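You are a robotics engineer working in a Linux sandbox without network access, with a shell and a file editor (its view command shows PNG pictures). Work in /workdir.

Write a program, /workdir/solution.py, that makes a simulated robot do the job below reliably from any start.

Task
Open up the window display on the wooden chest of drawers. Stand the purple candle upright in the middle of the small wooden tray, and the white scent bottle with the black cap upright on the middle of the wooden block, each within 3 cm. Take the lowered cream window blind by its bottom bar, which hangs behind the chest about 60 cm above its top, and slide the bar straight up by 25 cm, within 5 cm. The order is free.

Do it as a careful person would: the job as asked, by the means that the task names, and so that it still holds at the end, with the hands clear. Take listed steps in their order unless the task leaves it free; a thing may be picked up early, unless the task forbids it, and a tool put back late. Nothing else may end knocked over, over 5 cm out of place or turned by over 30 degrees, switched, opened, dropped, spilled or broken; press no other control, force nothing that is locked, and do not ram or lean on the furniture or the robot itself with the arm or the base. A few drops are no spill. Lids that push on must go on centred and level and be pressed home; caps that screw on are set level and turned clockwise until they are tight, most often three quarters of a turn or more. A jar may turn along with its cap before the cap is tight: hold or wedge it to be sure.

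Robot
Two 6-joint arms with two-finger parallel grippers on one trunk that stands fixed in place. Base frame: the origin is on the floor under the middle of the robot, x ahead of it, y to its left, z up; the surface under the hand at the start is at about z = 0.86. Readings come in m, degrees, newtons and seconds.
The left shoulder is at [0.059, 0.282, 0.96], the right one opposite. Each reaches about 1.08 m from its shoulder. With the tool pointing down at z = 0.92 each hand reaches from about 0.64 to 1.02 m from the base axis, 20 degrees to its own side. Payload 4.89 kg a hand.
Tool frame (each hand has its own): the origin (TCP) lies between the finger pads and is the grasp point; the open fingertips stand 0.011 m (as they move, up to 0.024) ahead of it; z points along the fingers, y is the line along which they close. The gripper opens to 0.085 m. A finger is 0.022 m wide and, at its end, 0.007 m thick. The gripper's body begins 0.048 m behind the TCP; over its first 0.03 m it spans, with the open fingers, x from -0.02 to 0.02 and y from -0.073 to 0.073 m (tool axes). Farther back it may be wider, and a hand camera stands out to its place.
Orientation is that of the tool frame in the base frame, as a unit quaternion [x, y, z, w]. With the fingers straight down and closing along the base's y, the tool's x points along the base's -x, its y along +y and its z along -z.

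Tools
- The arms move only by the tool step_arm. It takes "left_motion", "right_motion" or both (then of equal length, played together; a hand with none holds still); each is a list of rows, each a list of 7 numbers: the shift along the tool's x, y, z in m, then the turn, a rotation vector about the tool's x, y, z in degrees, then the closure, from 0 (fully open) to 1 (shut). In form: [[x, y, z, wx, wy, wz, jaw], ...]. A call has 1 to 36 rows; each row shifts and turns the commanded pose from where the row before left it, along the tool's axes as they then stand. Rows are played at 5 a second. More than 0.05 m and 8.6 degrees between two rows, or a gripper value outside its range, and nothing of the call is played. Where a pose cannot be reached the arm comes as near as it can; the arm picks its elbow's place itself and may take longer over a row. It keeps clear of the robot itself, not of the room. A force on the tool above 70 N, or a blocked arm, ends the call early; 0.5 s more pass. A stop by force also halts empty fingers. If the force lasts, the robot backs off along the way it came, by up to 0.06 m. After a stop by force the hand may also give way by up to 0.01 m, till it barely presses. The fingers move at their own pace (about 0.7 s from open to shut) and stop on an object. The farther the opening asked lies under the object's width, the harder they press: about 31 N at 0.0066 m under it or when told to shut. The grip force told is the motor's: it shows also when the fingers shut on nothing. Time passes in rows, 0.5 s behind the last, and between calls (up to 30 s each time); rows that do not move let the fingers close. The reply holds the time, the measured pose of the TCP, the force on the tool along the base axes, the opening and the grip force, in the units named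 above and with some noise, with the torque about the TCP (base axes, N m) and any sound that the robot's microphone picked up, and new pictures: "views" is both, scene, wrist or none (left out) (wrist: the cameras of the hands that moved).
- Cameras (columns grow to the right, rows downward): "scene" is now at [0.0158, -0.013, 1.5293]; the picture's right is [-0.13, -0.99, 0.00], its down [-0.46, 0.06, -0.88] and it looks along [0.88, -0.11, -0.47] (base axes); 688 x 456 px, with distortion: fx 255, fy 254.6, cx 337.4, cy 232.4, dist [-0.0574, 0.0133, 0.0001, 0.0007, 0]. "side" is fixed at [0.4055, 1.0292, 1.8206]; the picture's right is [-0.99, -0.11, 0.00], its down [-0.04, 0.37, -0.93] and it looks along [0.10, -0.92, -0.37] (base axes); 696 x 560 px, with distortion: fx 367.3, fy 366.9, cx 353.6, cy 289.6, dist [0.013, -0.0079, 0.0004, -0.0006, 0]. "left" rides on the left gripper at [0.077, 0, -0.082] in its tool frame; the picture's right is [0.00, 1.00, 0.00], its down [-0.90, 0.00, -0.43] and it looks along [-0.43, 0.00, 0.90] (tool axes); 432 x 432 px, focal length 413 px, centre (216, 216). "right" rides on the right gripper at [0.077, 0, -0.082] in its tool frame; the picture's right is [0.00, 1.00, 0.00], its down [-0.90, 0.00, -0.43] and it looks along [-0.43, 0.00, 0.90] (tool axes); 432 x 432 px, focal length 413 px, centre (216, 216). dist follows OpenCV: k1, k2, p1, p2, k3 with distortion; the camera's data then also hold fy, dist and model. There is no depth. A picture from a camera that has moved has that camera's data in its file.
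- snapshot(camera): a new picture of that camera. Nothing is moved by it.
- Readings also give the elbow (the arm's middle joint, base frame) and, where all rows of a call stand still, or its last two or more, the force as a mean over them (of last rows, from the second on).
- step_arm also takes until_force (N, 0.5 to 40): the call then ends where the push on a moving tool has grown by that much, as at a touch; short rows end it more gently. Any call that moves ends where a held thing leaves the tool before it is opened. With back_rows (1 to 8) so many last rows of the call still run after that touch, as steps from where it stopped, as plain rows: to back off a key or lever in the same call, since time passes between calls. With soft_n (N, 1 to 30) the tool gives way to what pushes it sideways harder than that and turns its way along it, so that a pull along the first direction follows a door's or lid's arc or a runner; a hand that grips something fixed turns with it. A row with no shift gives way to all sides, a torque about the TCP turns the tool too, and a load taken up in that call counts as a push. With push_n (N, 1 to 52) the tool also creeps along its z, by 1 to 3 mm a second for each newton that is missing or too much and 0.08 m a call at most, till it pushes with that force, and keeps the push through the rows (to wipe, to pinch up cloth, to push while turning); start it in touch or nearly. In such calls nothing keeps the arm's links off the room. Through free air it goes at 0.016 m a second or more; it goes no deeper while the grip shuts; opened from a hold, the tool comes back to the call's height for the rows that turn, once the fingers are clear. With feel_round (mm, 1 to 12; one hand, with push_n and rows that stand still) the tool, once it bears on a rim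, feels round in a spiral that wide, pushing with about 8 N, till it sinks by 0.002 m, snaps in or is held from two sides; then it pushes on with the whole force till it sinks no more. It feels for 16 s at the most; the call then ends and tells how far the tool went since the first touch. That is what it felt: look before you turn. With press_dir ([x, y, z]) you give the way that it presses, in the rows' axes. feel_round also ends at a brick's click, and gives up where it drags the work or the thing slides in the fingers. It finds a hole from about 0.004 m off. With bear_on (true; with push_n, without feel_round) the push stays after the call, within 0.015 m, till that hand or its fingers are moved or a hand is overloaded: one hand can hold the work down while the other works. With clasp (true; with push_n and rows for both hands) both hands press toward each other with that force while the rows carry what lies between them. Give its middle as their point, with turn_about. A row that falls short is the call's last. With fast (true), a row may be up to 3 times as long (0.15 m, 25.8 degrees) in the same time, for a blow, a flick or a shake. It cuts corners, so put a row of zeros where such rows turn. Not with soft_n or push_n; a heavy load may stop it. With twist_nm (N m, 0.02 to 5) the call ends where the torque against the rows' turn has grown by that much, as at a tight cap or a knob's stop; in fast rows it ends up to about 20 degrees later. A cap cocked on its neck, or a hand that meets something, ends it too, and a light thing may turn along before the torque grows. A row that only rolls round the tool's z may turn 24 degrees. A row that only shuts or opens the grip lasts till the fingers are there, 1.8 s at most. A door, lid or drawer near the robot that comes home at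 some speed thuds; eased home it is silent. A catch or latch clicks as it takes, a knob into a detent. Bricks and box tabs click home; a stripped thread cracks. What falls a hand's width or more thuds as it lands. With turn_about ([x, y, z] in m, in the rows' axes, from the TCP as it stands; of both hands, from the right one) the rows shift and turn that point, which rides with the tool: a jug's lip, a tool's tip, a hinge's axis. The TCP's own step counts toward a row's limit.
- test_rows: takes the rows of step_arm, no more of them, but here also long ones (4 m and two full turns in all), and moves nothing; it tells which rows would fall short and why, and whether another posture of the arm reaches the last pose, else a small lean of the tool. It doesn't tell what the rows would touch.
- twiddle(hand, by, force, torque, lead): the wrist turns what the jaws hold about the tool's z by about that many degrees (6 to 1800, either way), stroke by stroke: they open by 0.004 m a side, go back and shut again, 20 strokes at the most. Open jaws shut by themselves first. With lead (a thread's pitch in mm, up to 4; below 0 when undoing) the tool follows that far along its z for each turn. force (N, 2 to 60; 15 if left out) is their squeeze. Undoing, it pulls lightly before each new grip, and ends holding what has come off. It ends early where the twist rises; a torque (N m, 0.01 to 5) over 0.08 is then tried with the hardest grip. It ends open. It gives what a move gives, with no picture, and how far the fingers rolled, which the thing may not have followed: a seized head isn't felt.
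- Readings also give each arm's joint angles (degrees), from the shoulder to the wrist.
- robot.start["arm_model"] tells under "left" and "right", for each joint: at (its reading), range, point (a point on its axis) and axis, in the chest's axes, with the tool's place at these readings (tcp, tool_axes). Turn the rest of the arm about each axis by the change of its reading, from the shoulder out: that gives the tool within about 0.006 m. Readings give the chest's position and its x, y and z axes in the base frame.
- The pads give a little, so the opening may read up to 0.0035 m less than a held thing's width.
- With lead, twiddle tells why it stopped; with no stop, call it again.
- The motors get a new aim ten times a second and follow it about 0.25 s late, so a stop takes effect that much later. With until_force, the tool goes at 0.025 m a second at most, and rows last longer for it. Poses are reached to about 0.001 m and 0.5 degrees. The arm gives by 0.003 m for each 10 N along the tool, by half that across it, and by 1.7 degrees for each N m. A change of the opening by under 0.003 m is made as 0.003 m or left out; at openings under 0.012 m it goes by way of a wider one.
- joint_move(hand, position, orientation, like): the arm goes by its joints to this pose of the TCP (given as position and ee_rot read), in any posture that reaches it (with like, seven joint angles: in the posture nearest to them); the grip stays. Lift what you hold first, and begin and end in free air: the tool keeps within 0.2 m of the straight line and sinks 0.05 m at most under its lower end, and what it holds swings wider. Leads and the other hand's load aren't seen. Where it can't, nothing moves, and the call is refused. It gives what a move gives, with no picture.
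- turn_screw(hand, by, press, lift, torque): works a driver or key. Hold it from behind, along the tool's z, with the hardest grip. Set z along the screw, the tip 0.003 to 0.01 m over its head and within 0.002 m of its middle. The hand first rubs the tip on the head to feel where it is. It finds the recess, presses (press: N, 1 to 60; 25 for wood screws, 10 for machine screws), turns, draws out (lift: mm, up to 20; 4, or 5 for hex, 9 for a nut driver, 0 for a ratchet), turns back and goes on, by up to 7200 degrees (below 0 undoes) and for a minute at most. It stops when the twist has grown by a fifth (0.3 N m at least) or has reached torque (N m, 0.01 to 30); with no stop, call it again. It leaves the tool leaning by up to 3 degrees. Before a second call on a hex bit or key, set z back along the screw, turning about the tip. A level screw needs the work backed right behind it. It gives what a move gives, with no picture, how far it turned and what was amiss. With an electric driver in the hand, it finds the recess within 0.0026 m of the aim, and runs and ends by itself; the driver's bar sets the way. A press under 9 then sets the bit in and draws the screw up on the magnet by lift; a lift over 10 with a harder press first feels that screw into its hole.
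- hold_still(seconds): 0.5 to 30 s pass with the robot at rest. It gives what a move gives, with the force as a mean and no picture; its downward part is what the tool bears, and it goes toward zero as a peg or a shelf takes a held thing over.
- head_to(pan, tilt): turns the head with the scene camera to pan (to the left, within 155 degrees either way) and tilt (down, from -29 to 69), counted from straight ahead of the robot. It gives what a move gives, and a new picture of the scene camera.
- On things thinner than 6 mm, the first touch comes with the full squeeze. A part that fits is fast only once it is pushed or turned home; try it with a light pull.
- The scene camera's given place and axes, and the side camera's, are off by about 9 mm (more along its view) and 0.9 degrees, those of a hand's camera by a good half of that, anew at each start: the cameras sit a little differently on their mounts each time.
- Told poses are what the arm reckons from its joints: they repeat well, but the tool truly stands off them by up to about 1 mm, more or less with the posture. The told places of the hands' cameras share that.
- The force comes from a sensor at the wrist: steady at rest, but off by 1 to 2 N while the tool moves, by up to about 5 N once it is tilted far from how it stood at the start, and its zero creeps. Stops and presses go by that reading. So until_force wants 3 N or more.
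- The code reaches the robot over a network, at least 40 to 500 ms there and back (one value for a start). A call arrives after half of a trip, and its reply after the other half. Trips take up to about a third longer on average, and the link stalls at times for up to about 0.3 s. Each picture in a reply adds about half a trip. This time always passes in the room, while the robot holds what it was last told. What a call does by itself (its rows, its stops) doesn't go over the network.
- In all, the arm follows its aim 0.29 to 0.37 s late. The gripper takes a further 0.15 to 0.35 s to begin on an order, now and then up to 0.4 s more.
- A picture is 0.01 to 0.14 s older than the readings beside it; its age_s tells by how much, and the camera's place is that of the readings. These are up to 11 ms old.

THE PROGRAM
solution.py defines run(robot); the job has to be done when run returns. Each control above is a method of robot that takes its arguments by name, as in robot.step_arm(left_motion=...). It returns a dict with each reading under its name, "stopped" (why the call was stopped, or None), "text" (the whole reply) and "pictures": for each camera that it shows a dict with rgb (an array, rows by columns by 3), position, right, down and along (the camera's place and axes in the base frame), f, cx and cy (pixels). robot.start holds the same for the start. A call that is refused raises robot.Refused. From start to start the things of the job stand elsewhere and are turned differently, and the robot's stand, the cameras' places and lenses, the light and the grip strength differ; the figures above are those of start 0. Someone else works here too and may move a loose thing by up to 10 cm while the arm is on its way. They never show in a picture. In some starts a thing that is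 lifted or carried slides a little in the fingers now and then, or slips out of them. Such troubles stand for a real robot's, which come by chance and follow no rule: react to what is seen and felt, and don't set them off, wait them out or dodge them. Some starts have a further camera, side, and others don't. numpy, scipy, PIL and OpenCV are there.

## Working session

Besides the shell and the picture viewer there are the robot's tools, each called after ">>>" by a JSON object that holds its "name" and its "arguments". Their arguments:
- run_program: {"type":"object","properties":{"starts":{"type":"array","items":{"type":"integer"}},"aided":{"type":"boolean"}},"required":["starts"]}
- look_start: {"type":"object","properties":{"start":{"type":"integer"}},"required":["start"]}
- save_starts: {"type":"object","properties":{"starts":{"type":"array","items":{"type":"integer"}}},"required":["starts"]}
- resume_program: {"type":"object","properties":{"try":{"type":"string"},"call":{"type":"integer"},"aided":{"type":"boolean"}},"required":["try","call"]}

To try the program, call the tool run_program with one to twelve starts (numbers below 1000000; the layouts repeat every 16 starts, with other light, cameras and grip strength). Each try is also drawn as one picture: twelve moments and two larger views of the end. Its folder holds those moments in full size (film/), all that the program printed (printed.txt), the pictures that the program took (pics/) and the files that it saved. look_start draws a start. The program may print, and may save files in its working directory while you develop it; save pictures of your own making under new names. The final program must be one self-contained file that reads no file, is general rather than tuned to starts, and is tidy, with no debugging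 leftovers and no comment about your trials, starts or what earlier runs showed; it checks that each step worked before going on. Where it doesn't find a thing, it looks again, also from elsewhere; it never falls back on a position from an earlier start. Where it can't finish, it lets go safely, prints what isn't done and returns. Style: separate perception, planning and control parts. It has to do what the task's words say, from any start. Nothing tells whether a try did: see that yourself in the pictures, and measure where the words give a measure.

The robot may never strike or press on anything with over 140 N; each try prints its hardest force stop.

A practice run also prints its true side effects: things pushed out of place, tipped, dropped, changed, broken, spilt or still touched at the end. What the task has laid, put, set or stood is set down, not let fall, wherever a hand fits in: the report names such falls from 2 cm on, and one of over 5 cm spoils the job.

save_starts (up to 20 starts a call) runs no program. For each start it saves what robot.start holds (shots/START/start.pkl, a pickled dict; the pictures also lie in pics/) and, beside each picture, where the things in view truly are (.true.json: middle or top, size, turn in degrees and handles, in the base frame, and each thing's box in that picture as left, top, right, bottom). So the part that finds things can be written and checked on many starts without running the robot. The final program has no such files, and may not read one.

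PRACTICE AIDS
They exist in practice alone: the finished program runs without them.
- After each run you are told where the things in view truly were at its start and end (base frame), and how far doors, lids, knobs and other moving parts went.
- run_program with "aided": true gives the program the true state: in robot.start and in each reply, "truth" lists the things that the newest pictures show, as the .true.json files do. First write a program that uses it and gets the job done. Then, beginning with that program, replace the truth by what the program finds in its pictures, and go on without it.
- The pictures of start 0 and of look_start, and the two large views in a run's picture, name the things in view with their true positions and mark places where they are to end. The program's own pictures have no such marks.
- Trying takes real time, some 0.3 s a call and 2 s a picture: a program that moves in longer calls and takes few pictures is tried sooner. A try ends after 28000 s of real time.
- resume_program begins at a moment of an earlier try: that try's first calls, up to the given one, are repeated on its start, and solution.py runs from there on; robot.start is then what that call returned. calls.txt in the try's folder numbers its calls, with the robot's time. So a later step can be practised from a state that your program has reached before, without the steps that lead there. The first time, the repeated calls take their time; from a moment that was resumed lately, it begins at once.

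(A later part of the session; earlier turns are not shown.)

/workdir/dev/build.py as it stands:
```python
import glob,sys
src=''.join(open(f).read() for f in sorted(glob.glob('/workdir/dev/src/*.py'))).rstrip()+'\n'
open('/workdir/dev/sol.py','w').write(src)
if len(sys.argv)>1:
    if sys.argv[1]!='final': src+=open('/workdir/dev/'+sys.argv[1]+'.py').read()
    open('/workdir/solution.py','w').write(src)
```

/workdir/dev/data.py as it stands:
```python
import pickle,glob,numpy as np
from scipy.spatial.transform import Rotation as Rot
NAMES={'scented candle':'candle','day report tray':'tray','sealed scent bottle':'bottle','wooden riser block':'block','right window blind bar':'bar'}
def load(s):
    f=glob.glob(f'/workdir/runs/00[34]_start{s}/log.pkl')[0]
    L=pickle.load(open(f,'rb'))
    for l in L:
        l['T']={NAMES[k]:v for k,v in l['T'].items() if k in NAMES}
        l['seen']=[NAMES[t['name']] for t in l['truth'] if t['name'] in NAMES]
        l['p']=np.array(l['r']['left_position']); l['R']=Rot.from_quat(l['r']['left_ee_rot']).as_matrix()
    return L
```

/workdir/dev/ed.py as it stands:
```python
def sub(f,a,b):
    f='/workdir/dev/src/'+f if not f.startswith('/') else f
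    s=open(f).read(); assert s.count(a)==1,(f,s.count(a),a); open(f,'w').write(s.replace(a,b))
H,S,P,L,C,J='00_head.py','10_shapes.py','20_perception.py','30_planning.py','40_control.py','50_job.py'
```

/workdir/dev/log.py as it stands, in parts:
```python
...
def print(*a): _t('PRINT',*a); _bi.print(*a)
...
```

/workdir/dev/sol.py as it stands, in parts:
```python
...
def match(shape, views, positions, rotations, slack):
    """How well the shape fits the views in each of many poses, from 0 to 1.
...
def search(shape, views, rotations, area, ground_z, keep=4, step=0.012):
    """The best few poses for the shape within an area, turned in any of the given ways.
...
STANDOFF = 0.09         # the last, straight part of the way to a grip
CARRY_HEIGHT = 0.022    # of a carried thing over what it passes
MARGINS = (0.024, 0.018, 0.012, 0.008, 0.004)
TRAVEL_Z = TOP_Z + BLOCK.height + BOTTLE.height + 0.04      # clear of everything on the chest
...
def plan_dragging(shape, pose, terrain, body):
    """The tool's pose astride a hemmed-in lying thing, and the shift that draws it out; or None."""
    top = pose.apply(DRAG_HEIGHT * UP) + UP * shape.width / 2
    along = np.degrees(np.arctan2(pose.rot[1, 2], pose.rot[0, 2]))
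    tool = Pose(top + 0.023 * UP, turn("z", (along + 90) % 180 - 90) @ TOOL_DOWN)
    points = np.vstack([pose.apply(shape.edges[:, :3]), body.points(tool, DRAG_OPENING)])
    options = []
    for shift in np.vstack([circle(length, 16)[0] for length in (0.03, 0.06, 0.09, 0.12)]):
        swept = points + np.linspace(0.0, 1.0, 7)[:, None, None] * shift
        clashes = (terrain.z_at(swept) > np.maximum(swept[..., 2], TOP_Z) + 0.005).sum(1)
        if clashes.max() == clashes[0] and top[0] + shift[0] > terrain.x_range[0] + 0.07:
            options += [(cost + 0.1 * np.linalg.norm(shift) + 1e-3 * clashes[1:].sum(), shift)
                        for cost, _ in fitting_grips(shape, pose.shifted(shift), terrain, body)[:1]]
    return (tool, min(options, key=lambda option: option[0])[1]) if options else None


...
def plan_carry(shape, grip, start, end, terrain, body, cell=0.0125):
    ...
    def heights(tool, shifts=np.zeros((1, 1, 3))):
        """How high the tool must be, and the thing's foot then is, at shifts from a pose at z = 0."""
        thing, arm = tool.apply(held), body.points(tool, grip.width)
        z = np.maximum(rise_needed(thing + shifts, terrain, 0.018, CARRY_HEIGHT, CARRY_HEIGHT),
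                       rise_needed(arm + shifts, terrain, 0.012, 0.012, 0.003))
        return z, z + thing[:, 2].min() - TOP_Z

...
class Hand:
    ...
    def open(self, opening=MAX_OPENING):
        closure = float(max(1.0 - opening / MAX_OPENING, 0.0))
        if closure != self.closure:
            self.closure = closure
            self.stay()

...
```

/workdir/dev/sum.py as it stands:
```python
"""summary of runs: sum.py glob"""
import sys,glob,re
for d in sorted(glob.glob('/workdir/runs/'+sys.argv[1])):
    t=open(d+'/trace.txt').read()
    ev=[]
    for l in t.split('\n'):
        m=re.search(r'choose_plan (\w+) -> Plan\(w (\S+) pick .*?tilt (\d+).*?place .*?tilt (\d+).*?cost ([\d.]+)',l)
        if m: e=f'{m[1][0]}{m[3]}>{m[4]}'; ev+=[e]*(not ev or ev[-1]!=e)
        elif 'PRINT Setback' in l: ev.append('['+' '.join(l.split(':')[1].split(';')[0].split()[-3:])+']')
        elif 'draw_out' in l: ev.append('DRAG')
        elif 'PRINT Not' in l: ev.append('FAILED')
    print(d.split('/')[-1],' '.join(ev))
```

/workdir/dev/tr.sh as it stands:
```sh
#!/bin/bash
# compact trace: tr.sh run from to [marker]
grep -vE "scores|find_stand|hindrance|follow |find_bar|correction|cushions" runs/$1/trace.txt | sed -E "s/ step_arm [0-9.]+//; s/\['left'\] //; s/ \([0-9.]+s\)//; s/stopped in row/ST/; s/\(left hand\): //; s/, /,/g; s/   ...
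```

>>> {"name": "run_program", "arguments": {"starts": [35,37,41,45,46,47], "aided": true}}

```text
start 35: the program ran to its end; ended at 499 s after 189 calls; force stops 0; side effects: none; picture: runs/013_start35/film.png
truly, at the start (base frame, m): scented candle middle [0.37, 0.284, 0.902], turned -78.0 degrees; day report tray middle [0.64, 0.324, 0.872], turned 11.0 degrees; sealed scent bottle middle [0.484, 0.283, 0.925], turned -11.0 degrees; wooden riser block middle [0.533, 0.123, 0.905], turned 20.0 degrees; right window blind bar middle [0.719, 0.25, 1.485], slid to 0.0 (shut 0.0, open 0.875); scatter cushion middle [0.518, -0.219, 0.918]
truly, at the end (base frame, m): scented candle middle [0.641, 0.327, 0.906], turned -71.0 degrees; day report tray middle [0.642, 0.325, 0.872], turned 12.0 degrees; sealed scent bottle middle [0.531, 0.125, 1.015], turned -90.0 degrees; wooden riser block middle [0.533, 0.123, 0.905], turned 20.0 degrees; right window blind bar middle [0.719, 0.25, 1.736], slid to 0.2514 (shut 0.0, open 0.875); scatter cushion middle [0.518, 0.621, 0.918]
truly, parts that move: right window blind bar slides from 0 (shut) to 875 (open) mm: 0 at the start, 0 to 251.4 on the way, 251.4 at the end; knee s drawer slides from 0 (shut) to 296 (open) mm: 0 at the start, 0 to 0 on the way, 0 at the end; wool s drawer slides from 0 (shut) to 296 (open) mm: 0 at the start, 0 to 0 on the way, 0 at the end; knee m drawer slides from 0 (shut) to 296 (open) mm: 0 at the start, 0 to 0 on the way, 0 at the end; wool m drawer slides from 0 (shut) to 296 (open) mm: 0 at the start, 0 to 0 on the way, 0 at the end
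Setback: injected drop; looking again.
Setback: injected drop; looking again.
The blind is up, the candle stands in the tray and the bottle on the block.

start 37: the program ran to its end; ended at 480 s after 177 calls; force stops 0; side effects: none; picture: runs/013_start37/film.png
truly, at the start (base frame, m): scented candle middle [0.448, 0.339, 0.902], turned 115.0 degrees; day report tray middle [0.653, 0.366, 0.872], turned -175.0 degrees; sealed scent bottle middle [0.464, 0.065, 0.925], turned 47.0 degrees; wooden riser block middle [0.645, 0.075, 0.905], turned -96.0 degrees; right window blind bar middle [0.719, 0.3, 1.485], slid to 0.0 (shut 0.0, open 0.875); scatter cushion middle [0.518, -0.169, 0.918]
truly, at the end (base frame, m): scented candle middle [0.652, 0.37, 0.906], turned -18.0 degrees; day report tray middle [0.653, 0.366, 0.872], turned -175.0 degrees; sealed scent bottle middle [0.642, 0.076, 1.015], turned 180.0 degrees; wooden riser block middle [0.645, 0.075, 0.905], turned -96.0 degrees; right window blind bar middle [0.719, 0.3, 1.734], slid to 0.2493 (shut 0.0, open 0.875); scatter cushion middle [0.518, 0.671, 0.918]
truly, parts that move: right window blind bar slides from 0 (shut) to 875 (open) mm: 0 at the start, 0 to 249.3 on the way, 249.3 at the end; knee s drawer slides from 0 (shut) to 296 (open) mm: 0 at the start, 0 to 0 on the way, 0 at the end; wool s drawer slides from 0 (shut) to 296 (open) mm: 0 at the start, 0 to 0 on the way, 0 at the end; sport s drawer slides from 0 (shut) to 296 (open) mm: 0 at the start, 0 to 0 on the way, 0 at the end; wool m drawer slides from 0 (shut) to 296 (open) mm: 0 at the start, 0 to 0 on the way, 0 at the end
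Setback: injected drop; looking again.
Setback: injected drop; looking again.
Setback: the hand has no room at the bottle; looking again.
The blind is up, the candle stands in the tray and the bottle on the block.

start 41: the program ran to its end; ended at 609 s after 220 calls; force stops 0; side effects: none; picture: runs/013_start41/film.png
truly, at the start (base frame, m): scented candle middle [0.392, 0.402, 0.902], turned 140.0 degrees; day report tray middle [0.57, 0.271, 0.872], turned -93.0 degrees; sealed scent bottle middle [0.338, 0.149, 0.925], turned 16.0 degrees; wooden riser block middle [0.487, 0.044, 0.905], turned 15.0 degrees; right window blind bar middle [0.669, 0.25, 1.485], slid to 0.0 (shut 0.0, open 0.875); scatter cushion middle [0.468, -0.219, 0.918]
truly, at the end (base frame, m): scented candle middle [0.572, 0.27, 0.906], turned 164.0 degrees; day report tray middle [0.57, 0.271, 0.872], turned -93.0 degrees; sealed scent bottle middle [0.49, 0.045, 1.015], turned -130.0 degrees; wooden riser block middle [0.487, 0.044, 0.905], turned 15.0 degrees; right window blind bar middle [0.669, 0.25, 1.737], slid to 0.2524 (shut 0.0, open 0.875); scatter cushion middle [0.468, 0.621, 0.918]; knee s drawer middle [0.402, 0.36, 0.728], slid to 0.0 (shut 0.0, open 0.296)
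truly, parts that move: right window blind bar slides from 0 (shut) to 875 (open) mm: 0 at the start, 0 to 252.4 on the way, 252.4 at the end; knee s drawer slides from 0 (shut) to 296 (open) mm: 0 at the start, 0 to 0 on the way, 0 at the end; ankle s drawer slides from 0 (shut) to 296 (open) mm: 0 at the start, 0 to 0 on the way, 0 at the end; knee m drawer slides from 0 (shut) to 296 (open) mm: 0 at the start, 0 to 0 on the way, 0 at the end; wool s drawer slides from 0 (shut) to 296 (open) mm: 0 at the start, 0 to 0 on the way, 0 at the end; wool m drawer slides from 0 (shut) to 296 (open) mm: 0 at the start, 0 to 0 on the way, 0 at the end; sport s drawer slides from 0 (shut) to 296 (open) mm: 0 at the start, 0 to 0 on the way, 0 at the end
Setback: injected drop; looking again.
Setback: injected drop; looking again.
Setback: the candle isn't where it was; looking again.
The blind is up, the candle stands in the tray and the bottle on the block.

start 45: the program ran to its end; ended at 427 s after 158 calls; force stops 0; side effects: none; picture: runs/013_start45/film.png
truly, at the start (base frame, m): scented candle middle [0.426, 0.108, 0.902], turned -10.0 degrees; day report tray middle [0.601, 0.223, 0.872], turned 168.0 degrees; sealed scent bottle middle [0.397, 0.001, 0.925], turned 141.0 degrees; wooden riser block middle [0.614, 0.035, 0.905], turned 2.0 degrees; right window blind bar middle [0.719, 0.25, 1.485], slid to 0.0 (shut 0.0, open 0.875); scatter cushion middle [0.518, -0.219, 0.918]
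truly, at the end (base frame, m): scented candle middle [0.601, 0.218, 0.906], turned 155.0 degrees; day report tray middle [0.601, 0.223, 0.872], turned 168.0 degrees; sealed scent bottle middle [0.616, 0.036, 1.015], turned 90.0 degrees; wooden riser block middle [0.614, 0.035, 0.905], turned 2.0 degrees; right window blind bar middle [0.719, 0.25, 1.739], slid to 0.2538 (shut 0.0, open 0.875); scatter cushion middle [0.518, 0.621, 0.918]; knee s drawer middle [0.452, 0.36, 0.728], slid to 0.0 (shut 0.0, open 0.296)
truly, parts that move: right window blind bar slides from 0 (shut) to 875 (open) mm: 0 at the start, 0 to 253.8 on the way, 253.8 at the end; knee s drawer slides from 0 (shut) to 296 (open) mm: 0 at the start, 0 to 0 on the way, 0 at the end; wool s drawer slides from 0 (shut) to 296 (open) mm: 0 at the start, 0 to 0 on the way, 0 at the end; wool m drawer slides from 0 (shut) to 296 (open) mm: 0 at the start, 0 to 0 on the way, 0 at the end; sport s drawer slides from 0 (shut) to 296 (open) mm: 0 at the start, 0 to 0 on the way, 0 at the end
Setback: injected drop; looking again.
Setback: injected drop; looking again.
The blind is up, the candle stands in the tray and the bottle on the block.

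start 46: the program ran to its end; ended at 618 s after 222 calls; force stops 0; side effects: none; picture: runs/013_start46/film.png
truly, at the start (base frame, m): scented candle middle [0.435, 0.371, 0.902], turned 62.0 degrees; day report tray middle [0.646, 0.286, 0.872], turned 90.0 degrees; sealed scent bottle middle [0.459, 0.203, 0.925], turned 40.0 degrees; wooden riser block middle [0.657, 0.081, 0.905], turned 10.0 degrees; right window blind bar middle [0.769, 0.3, 1.485], slid to 0.0 (shut 0.0, open 0.875); scatter cushion middle [0.568, -0.169, 0.918]
truly, at the end (base frame, m): scented candle middle [0.648, 0.283, 0.906], turned 49.0 degrees; day report tray middle [0.648, 0.286, 0.872], turned 90.0 degrees; sealed scent bottle middle [0.658, 0.078, 1.015], turned 81.0 degrees; wooden riser block middle [0.657, 0.081, 0.905], turned 10.0 degrees; right window blind bar middle [0.769, 0.3, 1.736], slid to 0.2512 (shut 0.0, open 0.875); scatter cushion middle [0.568, 0.671, 0.918]; knee s drawer middle [0.502, 0.41, 0.728], slid to 0.0 (shut 0.0, open 0.296)
truly, parts that move: right window blind bar slides from 0 (shut) to 875 (open) mm: 0 at the start, 0 to 251.2 on the way, 251.2 at the end; knee s drawer slides from 0 (shut) to 296 (open) mm: 0 at the start, 0 to 0 on the way, 0 at the end; wool s drawer slides from 0 (shut) to 296 (open) mm: 0 at the start, 0 to 0 on the way, 0 at the end; knee m drawer slides from 0 (shut) to 296 (open) mm: 0 at the start, 0 to 0 on the way, 0 at the end; ankle s drawer slides from 0 (shut) to 296 (open) mm: 0 at the start, 0 to 0 on the way, 0 at the end; wool m drawer slides from 0 (shut) to 296 (open) mm: 0 at the start, 0 to 0 on the way, 0 at the end; sport s drawer slides from 0 (shut) to 296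 (open) mm: 0 at the start, 0 to 0 on the way, 0 at the end
Setback: injected drop; looking again.
Setback: injected drop; looking again.
Setback: the bottle slipped out; looking again.
The blind is up, the candle stands in the tray and the bottle on the block.

start 47: the program ran to its end; ended at 703 s after 233 calls; force stops 0; side effects: none; picture: runs/013_start47/film.png
truly, at the start (base frame, m): scented candle middle [0.541, 0.374, 0.902], turned -173.0 degrees; day report tray middle [0.681, 0.34, 0.872], turned 90.0 degrees; sealed scent bottle middle [0.377, 0.073, 0.925], turned -93.0 degrees; wooden riser block middle [0.606, 0.062, 0.905], turned 85.0 degrees; right window blind bar middle [0.719, 0.25, 1.485], slid to 0.0 (shut 0.0, open 0.875); scatter cushion middle [0.518, -0.219, 0.918]
truly, at the end (base frame, m): scented candle middle [0.685, 0.339, 0.906], turned -109.0 degrees; day report tray middle [0.681, 0.34, 0.872], turned 90.0 degrees; sealed scent bottle middle [0.606, 0.059, 1.015], turned -11.0 degrees; wooden riser block middle [0.606, 0.062, 0.905], turned 85.0 degrees; right window blind bar middle [0.719, 0.25, 1.738], slid to 0.2534 (shut 0.0, open 0.875); scatter cushion middle [0.518, 0.621, 0.918]
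truly, parts that move: right window blind bar slides from 0 (shut) to 875 (open) mm: 0 at the start, 0 to 253.4 on the way, 253.4 at the end; knee s drawer slides from 0 (shut) to 296 (open) mm: 0 at the start, 0 to 0 on the way, 0 at the end; ankle s drawer slides from 0 (shut) to 296 (open) mm: 0 at the start, 0 to 0 on the way, 0 at the end; wool s drawer slides from 0 (shut) to 296 (open) mm: 0 at the start, 0 to 0 on the way, 0 at the end; wool m drawer slides from 0 (shut) to 296 (open) mm: 0 at the start, 0 to 0 on the way, 0 at the end; sport s drawer slides from 0 (shut) to 296 (open) mm: 0 at the start, 0 to 0 on the way, 0 at the end; knee m drawer slides from 0 (shut) to 296 (open) mm: 0 at the start, 0 to 0 on the way, 0 at the end
Setback: injected drop; looking again.
Setback: injected drop; looking again.
Setback: the candle isn't where it was; looking again.
The blind is up, the candle stands in the tray and the bottle on the block.
```

```bash
cd /workdir && python3 dev/sum.py '013*'; dev/tr.sh 013_start37 1 16 plan_dragging | cut -c1-150; cp -r dev/src dev/src_v4; python3 dev/build.py tip
```

```text
013_start35 b180>180 [injected drop] c180>180 [injected drop] c180>180 b178>180 b135>135
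013_start37 c180>180 [injected drop] c155>115 b180>180 [injected drop] [at the bottle] DRAG b154>115
013_start41 c180>180 [injected drop] c178>180 b180>180 [injected drop] b146>125 c134>135 [where it was] c154>115
013_start45 c180>180 [injected drop] b180>180 [injected drop] b180>180 c144>125
013_start46 c180>180 [injected drop] b180>180 [injected drop] b144>125 [bottle slipped out] c179>180 c135>135 b154>115
013_start47 c180>180 [injected drop] b180>180 [injected drop] b156>115 c154>115 [where it was] c178>180 c134>135
 plan_dragging bottle -> [P([0.498 0.0604 0.938 ] yaw -172 tilt 180 az 0),[0. 0.03 0. ]]
114 [0.4986,0.0609,1.1317] F [-0.7,-0.2,0.5] w 0.0852 0.0 
115 [0.4987,0.061,1.1319] F [-0.7,-0.5,0.4] w 0.03 0.0 
116 [0.4975,0.0601,0.9677] F [0.0,-0.9,0.6] w 0.03 0.1 
117 [0.4976,0.06,0.938] F [-0.3,-0.7,1.3] w 0.03 0.3 ST 10 F changed by as muc
118 [0.4979,0.0892,0.9376] F [-1.6,-4.1,11.1] w 0.0312 1.6 
119 [0.4976,0.088,1.1277] F [-0.2,-0.7,-0.6] w 0.03 0.0 
120 [0.4978,0.088,1.1276] F [-0.3,-0.7,-0.7] w 0.0852 0.1 
 draw_out bottle -> None
121 [0.3491,0.3192,1.3495] F [0.4,-1.2,-0.4] w 0.0852 0.1 
122 PIC 39 [('candle',[0.652,0.37,0.906],0),('bottle',[0.479,0.084,0.887],90)]
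123 [0.3503,0.0805,1.3501] F [-0.3,-0.4,0.8] w 0.0852 0.0 
124 PIC 40 [('candle',[0.652,0.37,0.906],0),('bottle',[0.479,0.084,0.887],90)]
 find_loose candle -> P([0.648 0.3759 0.86 ] yaw 18 tilt 0 az 0)
 find_loose bottle -> P([0.5365 0.1007 0.9105] yaw 5 tilt 105 az -170)
125 [0.5024,-0.0726,1.1333] F [-0.4,-0.1,-0.1] w 0.0852 0.0 
```

>>> {"name": "run_program", "arguments": {"starts": [48,49,50,51,52,53,54,55], "aided": true}}

```text
start 48: the program ran to its end; ended at 444 s after 158 calls; force stops 0; side effects: none; picture: runs/014_start48/film.png
truly, at the start (base frame, m): scented candle middle [0.454, 0.333, 0.902], turned 16.0 degrees; day report tray middle [0.636, 0.242, 0.872], turned 156.0 degrees; sealed scent bottle middle [0.385, 0.129, 0.925], turned -32.0 degrees; wooden riser block middle [0.641, 0.035, 0.905], turned -118.0 degrees; right window blind bar middle [0.719, 0.25, 1.485], slid to 0.0 (shut 0.0, open 0.875); scatter cushion middle [0.518, -0.219, 0.918]
truly, at the end (base frame, m): scented candle middle [0.637, 0.244, 0.906], turned -47.0 degrees; day report tray middle [0.636, 0.242, 0.872], turned 156.0 degrees; sealed scent bottle middle [0.642, 0.038, 1.015], turned -171.0 degrees; wooden riser block middle [0.641, 0.035, 0.905], turned -118.0 degrees; right window blind bar middle [0.719, 0.25, 1.737], slid to 0.2526 (shut 0.0, open 0.875); scatter cushion middle [0.518, 0.621, 0.918]; knee s drawer middle [0.452, 0.36, 0.728], slid to 0.0 (shut 0.0, open 0.296)
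truly, parts that move: right window blind bar slides from 0 (shut) to 875 (open) mm: 0 at the start, 0 to 252.6 on the way, 252.6 at the end; knee s drawer slides from 0 (shut) to 296 (open) mm: 0 at the start, 0 to 0 on the way, 0 at the end; wool s drawer slides from 0 (shut) to 296 (open) mm: 0 at the start, 0 to 0 on the way, 0 at the end; ankle s drawer slides from 0 (shut) to 296 (open) mm: 0 at the start, 0 to 0 on the way, 0 at the end; knee m drawer slides from 0 (shut) to 296 (open) mm: 0 at the start, 0 to 0 on the way, 0 at the end; wool m drawer slides from 0 (shut) to 296 (open) mm: 0 at the start, 0 to 0 on the way, 0 at the end; sport s drawer slides from 0 (shut) to 296 (open) mm: 0 at the start, 0 to 0 on the way, 0 at the end
Setback: injected drop; looking again.
Setback: injected drop; looking again.
The blind is up, the candle stands in the tray and the bottle on the block.

start 49: the program ran to its end; ended at 652 s after 245 calls; force stops 0; side effects: none; picture: runs/014_start49/film.png
truly, at the start (base frame, m): scented candle middle [0.424, 0.391, 0.902], turned 81.0 degrees; day report tray middle [0.638, 0.382, 0.872], turned 174.0 degrees; sealed scent bottle middle [0.386, 0.27, 0.925], turned -8.0 degrees; wooden riser block middle [0.436, 0.084, 0.905], turned 101.0 degrees; right window blind bar middle [0.719, 0.3, 1.485], slid to 0.0 (shut 0.0, open 0.875); scatter cushion middle [0.518, -0.169, 0.918]
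truly, at the end (base frame, m): scented candle middle [0.638, 0.38, 0.906], turned 53.0 degrees; day report tray middle [0.638, 0.382, 0.872], turned 174.0 degrees; sealed scent bottle middle [0.436, 0.084, 1.015], turned 29.0 degrees; wooden riser block middle [0.436, 0.084, 0.905], turned 101.0 degrees; right window blind bar middle [0.719, 0.3, 1.737], slid to 0.2521 (shut 0.0, open 0.875); scatter cushion middle [0.518, 0.671, 0.918]
truly, parts that move: right window blind bar slides from 0 (shut) to 875 (open) mm: 0 at the start, 0 to 252.1 on the way, 252.1 at the end; knee s drawer slides from 0 (shut) to 296 (open) mm: 0 at the start, 0 to 0 on the way, 0 at the end; wool s drawer slides from 0 (shut) to 296 (open) mm: 0 at the start, 0 to 0 on the way, 0 at the end; ankle s drawer slides from 0 (shut) to 296 (open) mm: 0 at the start, 0 to 0 on the way, 0 at the end; knee m drawer slides from 0 (shut) to 296 (open) mm: 0 at the start, 0 to 0 on the way, 0 at the end; wool m drawer slides from 0 (shut) to 296 (open) mm: 0 at the start, 0 to 0 on the way, 0 at the end; sport s drawer slides from 0 (shut) to 296 (open) mm: 0 at the start, 0 to 0 on the way, 0 at the end
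Setback: the fingers met something beside the candle; looking again.
Setback: injected drop; looking again.
Setback: injected drop; looking again.
Setback: the hand has no room at the candle; looking again.
The blind is up, the candle stands in the tray and the bottle on the block.

start 50: the program ran to its end; ended at 371 s after 150 calls; force stops 0; side effects: none; picture: runs/014_start50/film.png
truly, at the start (base frame, m): scented candle middle [0.515, 0.324, 0.902], turned 9.0 degrees; day report tray middle [0.69, 0.327, 0.872], turned 97.0 degrees; sealed scent bottle middle [0.474, 0.132, 0.925], turned 56.0 degrees; wooden riser block middle [0.674, 0.136, 0.905], turned 92.0 degrees; right window blind bar middle [0.769, 0.3, 1.485], slid to 0.0 (shut 0.0, open 0.875); scatter cushion middle [0.568, -0.169, 0.918]
truly, at the end (base frame, m): scented candle middle [0.691, 0.323, 0.906], turned 98.0 degrees; day report tray middle [0.69, 0.327, 0.872], turned 97.0 degrees; sealed scent bottle middle [0.678, 0.135, 1.015], turned 101.0 degrees; wooden riser block middle [0.674, 0.136, 0.905], turned 92.0 degrees; right window blind bar middle [0.769, 0.3, 1.737], slid to 0.2522 (shut 0.0, open 0.875); scatter cushion middle [0.568, 0.671, 0.918]
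truly, parts that move: right window blind bar slides from 0 (shut) to 875 (open) mm: 0 at the start, 0 to 252.2 on the way, 252.2 at the end; knee s drawer slides from 0 (shut) to 296 (open) mm: 0 at the start, 0 to 0 on the way, 0 at the end; wool s drawer slides from 0 (shut) to 296 (open) mm: 0 at the start, 0 to 0 on the way, 0 at the end; wool m drawer slides from 0 (shut) to 296 (open) mm: 0 at the start, 0 to 0 on the way, 0 at the end; ankle s drawer slides from 0 (shut) to 296 (open) mm: 0 at the start, 0 to 0 on the way, 0 at the end; sport s drawer slides from 0 (shut) to 296 (open) mm: 0 at the start, 0 to 0 on the way, 0 at the end
Setback: injected drop; looking again.
Setback: injected drop; looking again.
The blind is up, the candle stands in the tray and the bottle on the block.

start 51: the program ran to its end; ended at 642 s after 230 calls; force stops 0; side effects: none; picture: runs/014_start51/film.png
truly, at the start (base frame, m): scented candle middle [0.37, 0.284, 0.902], turned -78.0 degrees; day report tray middle [0.64, 0.324, 0.872], turned 11.0 degrees; sealed scent bottle middle [0.484, 0.283, 0.925], turned -11.0 degrees; wooden riser block middle [0.533, 0.123, 0.905], turned 20.0 degrees; right window blind bar middle [0.719, 0.25, 1.485], slid to 0.0 (shut 0.0, open 0.875); scatter cushion middle [0.518, -0.219, 0.918]
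truly, at the end (base frame, m): scented candle middle [0.642, 0.33, 0.906], turned 1.0 degrees; day report tray middle [0.64, 0.324, 0.872], turned 11.0 degrees; sealed scent bottle middle [0.538, 0.116, 1.015], turned -90.0 degrees; wooden riser block middle [0.538, 0.116, 0.905], turned 15.0 degrees; right window blind bar middle [0.719, 0.25, 1.739], slid to 0.2538 (shut 0.0, open 0.875); scatter cushion middle [0.518, 0.621, 0.918]
truly, parts that move: right window blind bar slides from 0 (shut) to 875 (open) mm: 0 at the start, 0 to 253.8 on the way, 253.8 at the end; knee s drawer slides from 0 (shut) to 296 (open) mm: 0 at the start, 0 to 0 on the way, 0 at the end; wool s drawer slides from 0 (shut) to 296 (open) mm: 0 at the start, 0 to 0 on the way, 0 at the end; knee m drawer slides from 0 (shut) to 296 (open) mm: 0 at the start, 0 to 0 on the way, 0 at the end; ankle s drawer slides from 0 (shut) to 296 (open) mm: 0 at the start, 0 to 0 on the way, 0 at the end; wool m drawer slides from 0 (shut) to 296 (open) mm: 0 at the start, 0 to 0 on the way, 0 at the end
Setback: injected drop; looking again.
Setback: injected drop; looking again.
The blind is up, the candle stands in the tray and the bottle on the block.

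start 52: the program ran to its end; ended at 495 s after 182 calls; force stops 0; side effects: none; picture: runs/014_start52/film.png
truly, at the start (base frame, m): scented candle middle [0.455, 0.297, 0.902], turned -160.0 degrees; day report tray middle [0.624, 0.307, 0.872], turned -3.0 degrees; sealed scent bottle middle [0.461, 0.158, 0.925], turned -152.0 degrees; wooden riser block middle [0.649, 0.108, 0.905], turned 16.0 degrees; right window blind bar middle [0.719, 0.25, 1.485], slid to 0.0 (shut 0.0, open 0.875); scatter cushion middle [0.518, -0.219, 0.918]
truly, at the end (base frame, m): scented candle middle [0.628, 0.305, 0.906], turned -172.0 degrees; day report tray middle [0.624, 0.307, 0.872], turned -3.0 degrees; sealed scent bottle middle [0.653, 0.105, 1.015], turned -159.0 degrees; wooden riser block middle [0.649, 0.108, 0.905], turned 16.0 degrees; right window blind bar middle [0.719, 0.25, 1.739], slid to 0.254 (shut 0.0, open 0.875); scatter cushion middle [0.518, 0.621, 0.918]
truly, parts that move: right window blind bar slides from 0 (shut) to 875 (open) mm: 0 at the start, 0 to 254 on the way, 254 at the end; knee s drawer slides from 0 (shut) to 296 (open) mm: 0 at the start, 0 to 0 on the way, 0 at the end; wool s drawer slides from 0 (shut) to 296 (open) mm: 0 at the start, 0 to 0 on the way, 0 at the end; knee m drawer slides from 0 (shut) to 296 (open) mm: 0 at the start, 0 to 0 on the way, 0 at the end; wool m drawer slides from 0 (shut) to 296 (open) mm: 0 at the start, 0 to 0 on the way, 0 at the end; sport s drawer slides from 0 (shut) to 296 (open) mm: 0 at the start, 0 to 0 on the way, 0 at the end
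Setback: the fingers didn't close on the candle; looking again.
Setback: injected drop; looking again.
Setback: injected drop; looking again.
The blind is up, the candle stands in the tray and the bottle on the block.

start 53: the program ran to its end; ended at 499 s after 183 calls; force stops 0; side effects: none; picture: runs/014_start53/film.png
truly, at the start (base frame, m): scented candle middle [0.448, 0.339, 0.902], turned 115.0 degrees; day report tray middle [0.653, 0.366, 0.872], turned -175.0 degrees; sealed scent bottle middle [0.464, 0.065, 0.925], turned 47.0 degrees; wooden riser block middle [0.645, 0.075, 0.905], turned -96.0 degrees; right window blind bar middle [0.719, 0.3, 1.485], slid to 0.0 (shut 0.0, open 0.875); scatter cushion middle [0.518, -0.169, 0.918]
truly, at the end (base frame, m): scented candle middle [0.656, 0.366, 0.906], turned 17.0 degrees; day report tray middle [0.655, 0.365, 0.872], turned -175.0 degrees; sealed scent bottle middle [0.65, 0.07, 1.015], turned 70.0 degrees; wooden riser block middle [0.645, 0.075, 0.905], turned -96.0 degrees; right window blind bar middle [0.719, 0.3, 1.737], slid to 0.2527 (shut 0.0, open 0.875); scatter cushion middle [0.518, 0.671, 0.918]
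truly, parts that move: right window blind bar slides from 0 (shut) to 875 (open) mm: 0 at the start, 0 to 252.7 on the way, 252.7 at the end; knee s drawer slides from 0 (shut) to 296 (open) mm: 0 at the start, 0 to 0 on the way, 0 at the end; wool s drawer slides from 0 (shut) to 296 (open) mm: 0 at the start, 0 to 0 on the way, 0 at the end; ankle s drawer slides from 0 (shut) to 296 (open) mm: 0 at the start, 0 to 0 on the way, 0 at the end; sport s drawer slides from 0 (shut) to 296 (open) mm: 0 at the start, 0 to 0 on the way, 0 at the end; wool m drawer slides from 0 (shut) to 296 (open) mm: 0 at the start, 0 to 0 on the way, 0 at the end
Setback: the candle isn't where it was; looking again.
Setback: injected drop; looking again.
Setback: injected drop; looking again.
The blind is up, the candle stands in the tray and the bottle on the block.

start 54: the program ran to its end; ended at 549 s after 222 calls; force stops 0; side effects: none; picture: runs/014_start54/film.png
truly, at the start (base frame, m): scented candle middle [0.44, 0.245, 0.902], turned -124.0 degrees; day report tray middle [0.616, 0.314, 0.872], turned -178.0 degrees; sealed scent bottle middle [0.439, 0.059, 0.925], turned 5.0 degrees; wooden riser block middle [0.618, 0.083, 0.905], turned 48.0 degrees; right window blind bar middle [0.719, 0.25, 1.485], slid to 0.0 (shut 0.0, open 0.875); scatter cushion middle [0.518, -0.219, 0.918]
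truly, at the end (base frame, m): scented candle middle [0.616, 0.316, 0.906], turned 180.0 degrees; day report tray middle [0.616, 0.313, 0.872], turned -178.0 degrees; sealed scent bottle middle [0.624, 0.082, 1.015], turned 151.0 degrees; wooden riser block middle [0.619, 0.083, 0.905], turned 48.0 degrees; right window blind bar middle [0.719, 0.25, 1.737], slid to 0.2524 (shut 0.0, open 0.875); scatter cushion middle [0.518, 0.621, 0.918]
truly, parts that move: right window blind bar slides from 0 (shut) to 875 (open) mm: 0 at the start, 0 to 252.4 on the way, 252.4 at the end; knee s drawer slides from 0 (shut) to 296 (open) mm: 0 at the start, 0 to 0 on the way, 0 at the end; wool s drawer slides from 0 (shut) to 296 (open) mm: 0 at the start, 0 to 0 on the way, 0 at the end; knee m drawer slides from 0 (shut) to 296 (open) mm: 0 at the start, 0 to 0 on the way, 0 at the end; wool m drawer slides from 0 (shut) to 296 (open) mm: 0 at the start, 0 to 0 on the way, 0 at the end; sport s drawer slides from 0 (shut) to 296 (open) mm: 0 at the start, 0 to 0 on the way, 0 at the end
Setback: injected drop; looking again.
Setback: injected drop; looking again.
Setback: the bottle slipped out; looking again.
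The blind is up, the candle stands in the tray and the bottle on the block.

start 55: the program ran to its end; ended at 697 s after 222 calls; force stops 0; side effects: none; picture: runs/014_start55/film.png
truly, at the start (base frame, m): scented candle middle [0.316, 0.238, 0.902], turned -101.0 degrees; day report tray middle [0.505, 0.315, 0.872], turned -77.0 degrees; sealed scent bottle middle [0.438, 0.085, 0.925], turned -179.0 degrees; wooden riser block middle [0.604, 0.042, 0.905], turned -17.0 degrees; right window blind bar middle [0.669, 0.25, 1.485], slid to 0.0 (shut 0.0, open 0.875); scatter cushion middle [0.468, -0.219, 0.918]
truly, at the end (base frame, m): scented candle middle [0.515, 0.317, 0.906], turned 97.0 degrees; day report tray middle [0.505, 0.315, 0.872], turned -77.0 degrees; sealed scent bottle middle [0.612, 0.039, 1.015], turned 160.0 degrees; wooden riser block middle [0.604, 0.042, 0.905], turned -17.0 degrees; right window blind bar middle [0.669, 0.25, 1.738], slid to 0.2533 (shut 0.0, open 0.875); scatter cushion middle [0.468, 0.621, 0.918]
truly, parts that move: right window blind bar slides from 0 (shut) to 875 (open) mm: 0 at the start, 0 to 253.3 on the way, 253.3 at the end; knee s drawer slides from 0 (shut) to 296 (open) mm: 0 at the start, 0 to 0 on the way, 0 at the end; wool s drawer slides from 0 (shut) to 296 (open) mm: 0 at the start, 0 to 0 on the way, 0 at the end; knee m drawer slides from 0 (shut) to 296 (open) mm: 0 at the start, 0 to 0 on the way, 0 at the end; wool m drawer slides from 0 (shut) to 296 (open) mm: 0 at the start, 0 to 0 on the way, 0 at the end; sport s drawer slides from 0 (shut) to 296 (open) mm: 0 at the start, 0 to 0 on the way, 0 at the end
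Setback: injected drop; looking again.
Setback: injected drop; looking again.
Setback: the hand has no room at the candle; looking again.
Setback: the hand has no room at the candle; looking again.
The blind is up, the candle stands in the tray and the bottle on the block.
```

```bash
cd /workdir && python3 dev/sum.py '014*'; cat > dev/forces.py <<'E'
import sys,glob,re,pickle,numpy as np
sys.path.insert(0,'/workdir/dev')
from data import NAMES
for d in sorted(glob.glob('/workdir/runs/'+sys.argv[1])):
    out=[]
    for l in open(d+'/trace.txt'):
        m=re.match(r'(\d+) step_arm \S+ \[(.*?)\] F \[(.*?)\] w (\S+)',l)
        if m and np.linalg.norm(eval(m[3]))>9 and eval(m[2])[2]<1.3: out.append(f'{m[1]}:F{m[3].replace(" ","")}w{m[4]}')
    last={}
    for l in pickle.load(open(d+'/log.pkl','rb')):
        for t in l['r'].get('truth',[]):
            n=NAMES.get(t['name'])
            if n in('tray','block'):
                c=np.array(t['centre'])
                if n in last and np.linalg.norm(c-last[n])>.004: out.append(f"{l['n']}:{n}{(c-last[n]).round(3)[:2].tolist()}")
                last[n]=c
    if out: print(d[14:],' '.join(out))
E
python3 dev/forces.py '01[34]*'
```

```text
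014_start48 c180>180 [injected drop] b180>180 [injected drop] c145>125 b135>135
014_start49 c180>180 [beside the candle] c180>180 [injected drop] b180>180 [injected drop] b146>125 [at the candle] DRAG c130>145 c155>115
014_start50 c180>180 [injected drop] c144>125 b180>180 [injected drop] b136>135
014_start51 b180>180 [injected drop] c180>180 [injected drop] b161>180 c154>115 b155>115 b180>180
014_start52 c180>180 [on the candle] c180>180 [injected drop] b180>180 [injected drop] b148>125 c133>135
014_start53 c180>180 [where it was] c180>180 [injected drop] b180>180 [injected drop] b156>115 c156>115
014_start54 c180>180 [injected drop] c142>145 b180>180 [injected drop] b136>135 [bottle slipped out] c180>180 b167>105
014_start55 c180>180 [injected drop] b180>180 [injected drop] b156>115 [at the candle] DRAG [at the candle] DRAG c123>145
013_start37 118:F-1.6,-4.1,11.1w0.0312
014_start51 168:block[0.005, -0.007]
```

```bash
cd /workdir && dev/tr.sh 014_start51 1 900 | awk '/^15[0-9] /{f=1} /^19[0-9] /{f=0} f' | grep -v "^1[0-9]* left hand" | cut -c1-175 | head -40; echo; dev/tr.sh 014_start55 1 900 "no room" | grep -E "plan_drag|find_loose candle|choose|w 0.03" | cut -c1-175 | head -24
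```

```text
150 PIC 50 [('candle',[0.642,0.33,0.906],0),('bottle',[0.437,0.25,0.887],90)]
151 [0.5137,0.2376,1.1416] F [0.7,-0.2,-0.3] w 0.0853 0.0 
152 PIC 51 [('candle',[0.642,0.33,0.906],0),('bottle',[0.437,0.25,0.887],90)]
153 [0.5134,0.4245,1.1399] F [0.3,-0.7,0.1] w 0.0853 0.0 
154 PIC 52 [('candle',[0.642,0.33,0.906],0),('bottle',[0.437,0.25,0.887],90)]
155 [0.619,0.4906,1.1417] F [-0.1,-0.5,-0.6] w 0.0853 0.0 
156 PIC 53 [('candle',[0.642,0.33,0.906],0),('bottle',[0.437,0.25,0.887],90)]
 find_loose candle -> P([0.6412 0.3293 0.864 ] yaw 11 tilt 0 az 0)
157 [0.4204,0.1226,1.1903] F [0.0,0.6,0.7] w 0.0853 0.0 
158 PIC 54 [('candle',[0.642,0.33,0.906],0),('bottle',[0.437,0.25,0.887],90)]
 find_again block -> P([0.5332 0.1229 0.86 ] yaw 20 tilt 0 az 0)
 choose_plan bottle -> Plan(w 0.055 pick P([0.4298 0.2466 0.9009] yaw -149 tilt 155 az 23) place P([0.536 0.1306 1.0208] yaw -110 tilt 115 az -110) cost 0.0220)
160 [0.3943,0.2318,1.1398] F [-1.4,0.0,-0.2] w 0.0853 0.1 
161 [0.3944,0.2316,1.1398] F [-1.1,-0.3,-0.6] w 0.0793 0.1 
162 [0.3941,0.2322,0.9817] F [-1.6,0.3,0.3] w 0.0793 0.1 
163 PIC 55 [('candle',[0.642,0.33,0.906],0),('bottle',[0.437,0.25,0.887],90)]
 find_again bottle -> P([0.4911 0.2811 0.8931] yaw -55 tilt 90 az -150)
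164 [0.3978,0.2328,0.973] F [-1.4,0.1,0.0] w 0.0793 0.0 
165 [0.4285,0.2461,0.9002] F [-1.3,0.0,0.1] w 0.0793 0.0 
166 [0.4287,0.2462,0.9007] F [-1.4,0.0,1.0] w 0.0565 31.0 
167 [0.5361,0.1304,1.0428] F [3.7,1.1,-2.8] w 0.0548 30.9 
168 PIC 56 [('candle',[0.642,0.33,0.906],0),('bottle',[0.526,0.102,1.027],5)]
 find_again block -> None
 stand_shift bottle -> [0. 0. 0.]
169 [0.5361,0.1301,1.0324] F [3.4,0.4,1.7] w 0.0548 31.0 ST 5 F changed by as much
170 [0.5362,0.1301,1.0324] F [3.9,0.0,1.7] w 0.0548 31.5 ST 3 F changed by as much
 lower bottle -> True
171 [0.5362,0.1301,1.0324] F [3.4,0.4,0.2] w 0.0795 0.0 
172 [0.5362,0.1305,1.137] F [4.1,1.1,-0.7] w 0.0795 0.0 
173 [0.5363,0.1304,1.137] F [3.6,0.7,-0.6] w 0.0853 0.0 
174 [0.3486,0.3204,1.3501] F [0.4,-0.5,-0.2] w 0.0853 0.1 
175 PIC 57 [('candle',[0.642,0.33,0.906],0),('bottle',[0.525,0.097,1.015],0)]
176 [0.3481,0.0804,1.3493] F [0.3,-0.1,0.6] w 0.0853 0.0 
177 PIC 58 [('candle',[0.642,0.33,0.906],0),('bottle',[0.525,0.097,1.015],0)]
 find_loose candle -> P([0.6465 0.3302 0.86 ] yaw -1 tilt 0 az 0)
 find_loose bottle -> P([0.5258 0.0969 0.95 ] yaw -16 tilt 0 az 0)
178 [0.5536,-0.0634,1.2536] F [0.9,0.2,-0.1] w 0.0853 0.0 
179 PIC 59 [('candle',[0.642,0.33,0.906],0),('bottle',[0.525,0.097,1.015],0)]
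180 [0.3932,0.004,1.2539] F [0.6,-0.4,0.0] w 0.0853 0.1 
181 PIC 60 [('candle',[0.642,0.33,0.906],0),('bottle',[0.525,0.097,1.015],0)]

 plan_dragging candle -> [P([0.4049 0.2261 0.9604] yaw 99 tilt 180 az 0),[-0.03 0. 0. ]]
129 [0.4047,0.2258,1.1326] F [1.5,0.8,-0.1] w 0.03 0.2 
130 [0.4054,0.2255,0.9902] F [1.3,0.2,0.0] w 0.03 0.0 
131 [0.4056,0.2253,0.9548] F [2.0,-0.7,1.7] w 0.03 0.1 ST 12 F changed by as muc
132 [0.3753,0.2245,0.9538] F [1.8,-2.4,5.7] w 0.0315 0.8 
133 [0.3758,0.225,1.1303] F [1.6,0.1,-0.5] w 0.03 0.1 
 find_loose candle -> P([0.3975 0.2696 0.9006] yaw 167 tilt 92 az -79)
 find_loose candle -> P([0.4117 0.1851 0.9005] yaw -54 tilt 92 az 99)
 plan_dragging candle -> [P([0.4046 0.2285 0.9602] yaw 99 tilt 180 az 0),[-0.03 0. 0. ]]
160 [0.4044,0.2292,1.1321] F [0.7,1.1,0.6] w 0.0303 0.0 
161 [0.4055,0.2287,0.9908] F [0.7,0.4,0.6] w 0.0303 0.1 
162 [0.406,0.2286,0.9545] F [1.0,0.5,0.1] w 0.0303 0.0 ST 12 F changed by as muc
163 [0.3762,0.2276,0.9537] F [2.8,-3.1,6.1] w 0.0321 1.2 
164 [0.3767,0.2284,1.1304] F [0.9,0.3,0.3] w 0.0303 0.0 
 find_loose candle -> P([0.3858 0.2692 0.904 ] yaw 176 tilt 94 az -80)
 find_loose candle -> P([0.3984 0.1851 0.9008] yaw -64 tilt 92 az 99)
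 choose_plan candle -> Plan(w 0.076 pick P([0.3872 0.2527 0.9002] yaw -81 tilt 123 az -81) place P([0.504 0.3136 0.9325] yaw -159 tilt 145 az 21) cost 0.0618)
 find_loose candle -> P([0.5165 0.3165 0.86 ] yaw 19 tilt 0 az 0)
 find_loose candle -> P([0.515 0.3172 0.864 ] yaw -2 tilt 0 az 0)
```

```bash
cd /workdir && cat > dev/slides.py <<'E'
import sys,glob,re,numpy as np
res=[]
for d in sorted(sum([glob.glob('/workdir/runs/'+g) for g in sys.argv[1].split(',')],[])):
    try: L=open(d+'/trace.txt').read().split('\n')
    except: continue
    plan=None
    for i,l in enumerate(L):
        m=re.search(r'choose_plan (\w+) -> Plan\(w (\S+) pick .*?tilt (\d+).*?place P\(\[(.*?)\].*?tilt (\d+)',l)
        if m: plan=m
        if l.startswith('  lower') and plan:
            z=eval(re.search(r'\[(.*?)\]',L[i-1])[0])[2]; dz=(z-float(plan[4].split()[2]))*1000
            res.append((d[14:],plan[1][0],plan[2],int(plan[3]),int(plan[5]),round(dz,1)))
print(len(res)); print([r for r in res if r[5]>2.5 or r[5]<-3])
print('upright', len([r for r in res if r[3]==180 and r[4]==180]))
E
python3 dev/slides.py '00[4-9]*,01*'
```

```text
115
[('006_start0', 'b', '0.055', 180, 180, 9.3), ('006_start10', 'c', '0.076', 180, 180, 2.6), ('006_start10', 'b', '0.055', 180, 180, 5.5), ('007_start16', 'c', '0.076', 176, 180, 30.1), ('007_start17', 'b', '0.055', 134, 135, 4.2), ('007_start17', 'c', '0.076', 179, 180, 4.8), ('007_start17', 'c', '0.076', 137, 135, 3.8), ('007_start18', 'c', '0.076', 156, 180, 3.3), ('007_start19', 'b', '0.055', 135, 135, 3.9), ('008_start24', 'b', '0.055', 180, 180, 9.6), ('008_start29', 'b', '0.055', 180, 180, 14.7), ('008_start32', 'b', '0.055', 180, 180, 5.1), ('008_start33', 'c', '0.076', 165, 125, 4.8), ('009_start34', 'b', '0.055', 153, 115, 25.5), ('009_start38',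 'c', '0.076', 154, 115, 9.2), ('009_start38', 'b', '0.055', 146, 125, 5.3), ('009_start39', 'b', '0.055', 146, 125, 3.5), ('009_start41', 'b', '0.055', 136, 135, 2.9), ('009_start41', 'c', '0.076', 178, 180, 3.2), ('009_start41', 'c', '0.076', 178, 180, 2.7), ('011_start41', 'b', '0.055', 136, 135, 2.8), ('011_start42', 'c', '0.076', 156, 180, 4.0), ('011_start42', 'b', '0.055', 155, 115, 5.4), ('011_start43', 'c', '0.076', 179, 180, 4.0), ('011_start44', 'b', '0.055', 155, 115, 4.4), ('011_start44', 'c', '0.076', 155, 115, 5.2), ('013_start35', 'b', '0.055', 178, 180, -10.8), ('013_start41', 'c', '0.076', 178, 180, 2.9), ('013_start41', 'b', '0.055', 146, 125, 7.3), ('013_start45', 'b', '0.055', 180, 180, 6.0), ('013_start45', 'c', '0.076', 144, 125, 4.1), ('014_start51', 'b', '0.055', 161, 180, -8.2), ('014_start51', 'c', '0.076', 154, 115, 3.7), ('014_start51', 'b', '0.055', 155, 115, 11.6), ('014_start52', 'b', '0.055', 148, 125, 5.6), ('014_start52', 'c', '0.076', 133, 135, 3.4), ('014_start53', 'b', '0.055', 156, 115, 5.3), ('014_start54', 'c', '0.076', 142, 145, 24.2), ('014_start54', 'c', '0.076', 180, 180, 4.5), ('014_start54', 'b', '0.055', 167, 105, 5.3), ('014_start55', 'b', '0.055', 156, 115, 4.2), ('014_start55', 'c', '0.076', 123, 145, 5.8)]
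upright 43
```

```bash
cd /workdir/dev && python3 - <<'E'
from ed import *
sub(L,'''CARRY_HEIGHT = 0.022    # of a carried thing over what it passes
''','''CARRY_HEIGHT = 0.02     # of a carried thing over the chest's top
PASSING_HEIGHT = 0.028  # and over what it passes, as it may slide down in the fingers
''')
sub(L,'terrain, 0.018, CARRY_HEIGHT, CARRY_HEIGHT)','terrain, 0.018, PASSING_HEIGHT, CARRY_HEIGHT)')
sub(L,'(0.03, 0.06, 0.09, 0.12)','(0.04, 0.06, 0.09, 0.12)')
E
cd .. && python3 dev/build.py log
```

```text
(no output)
```

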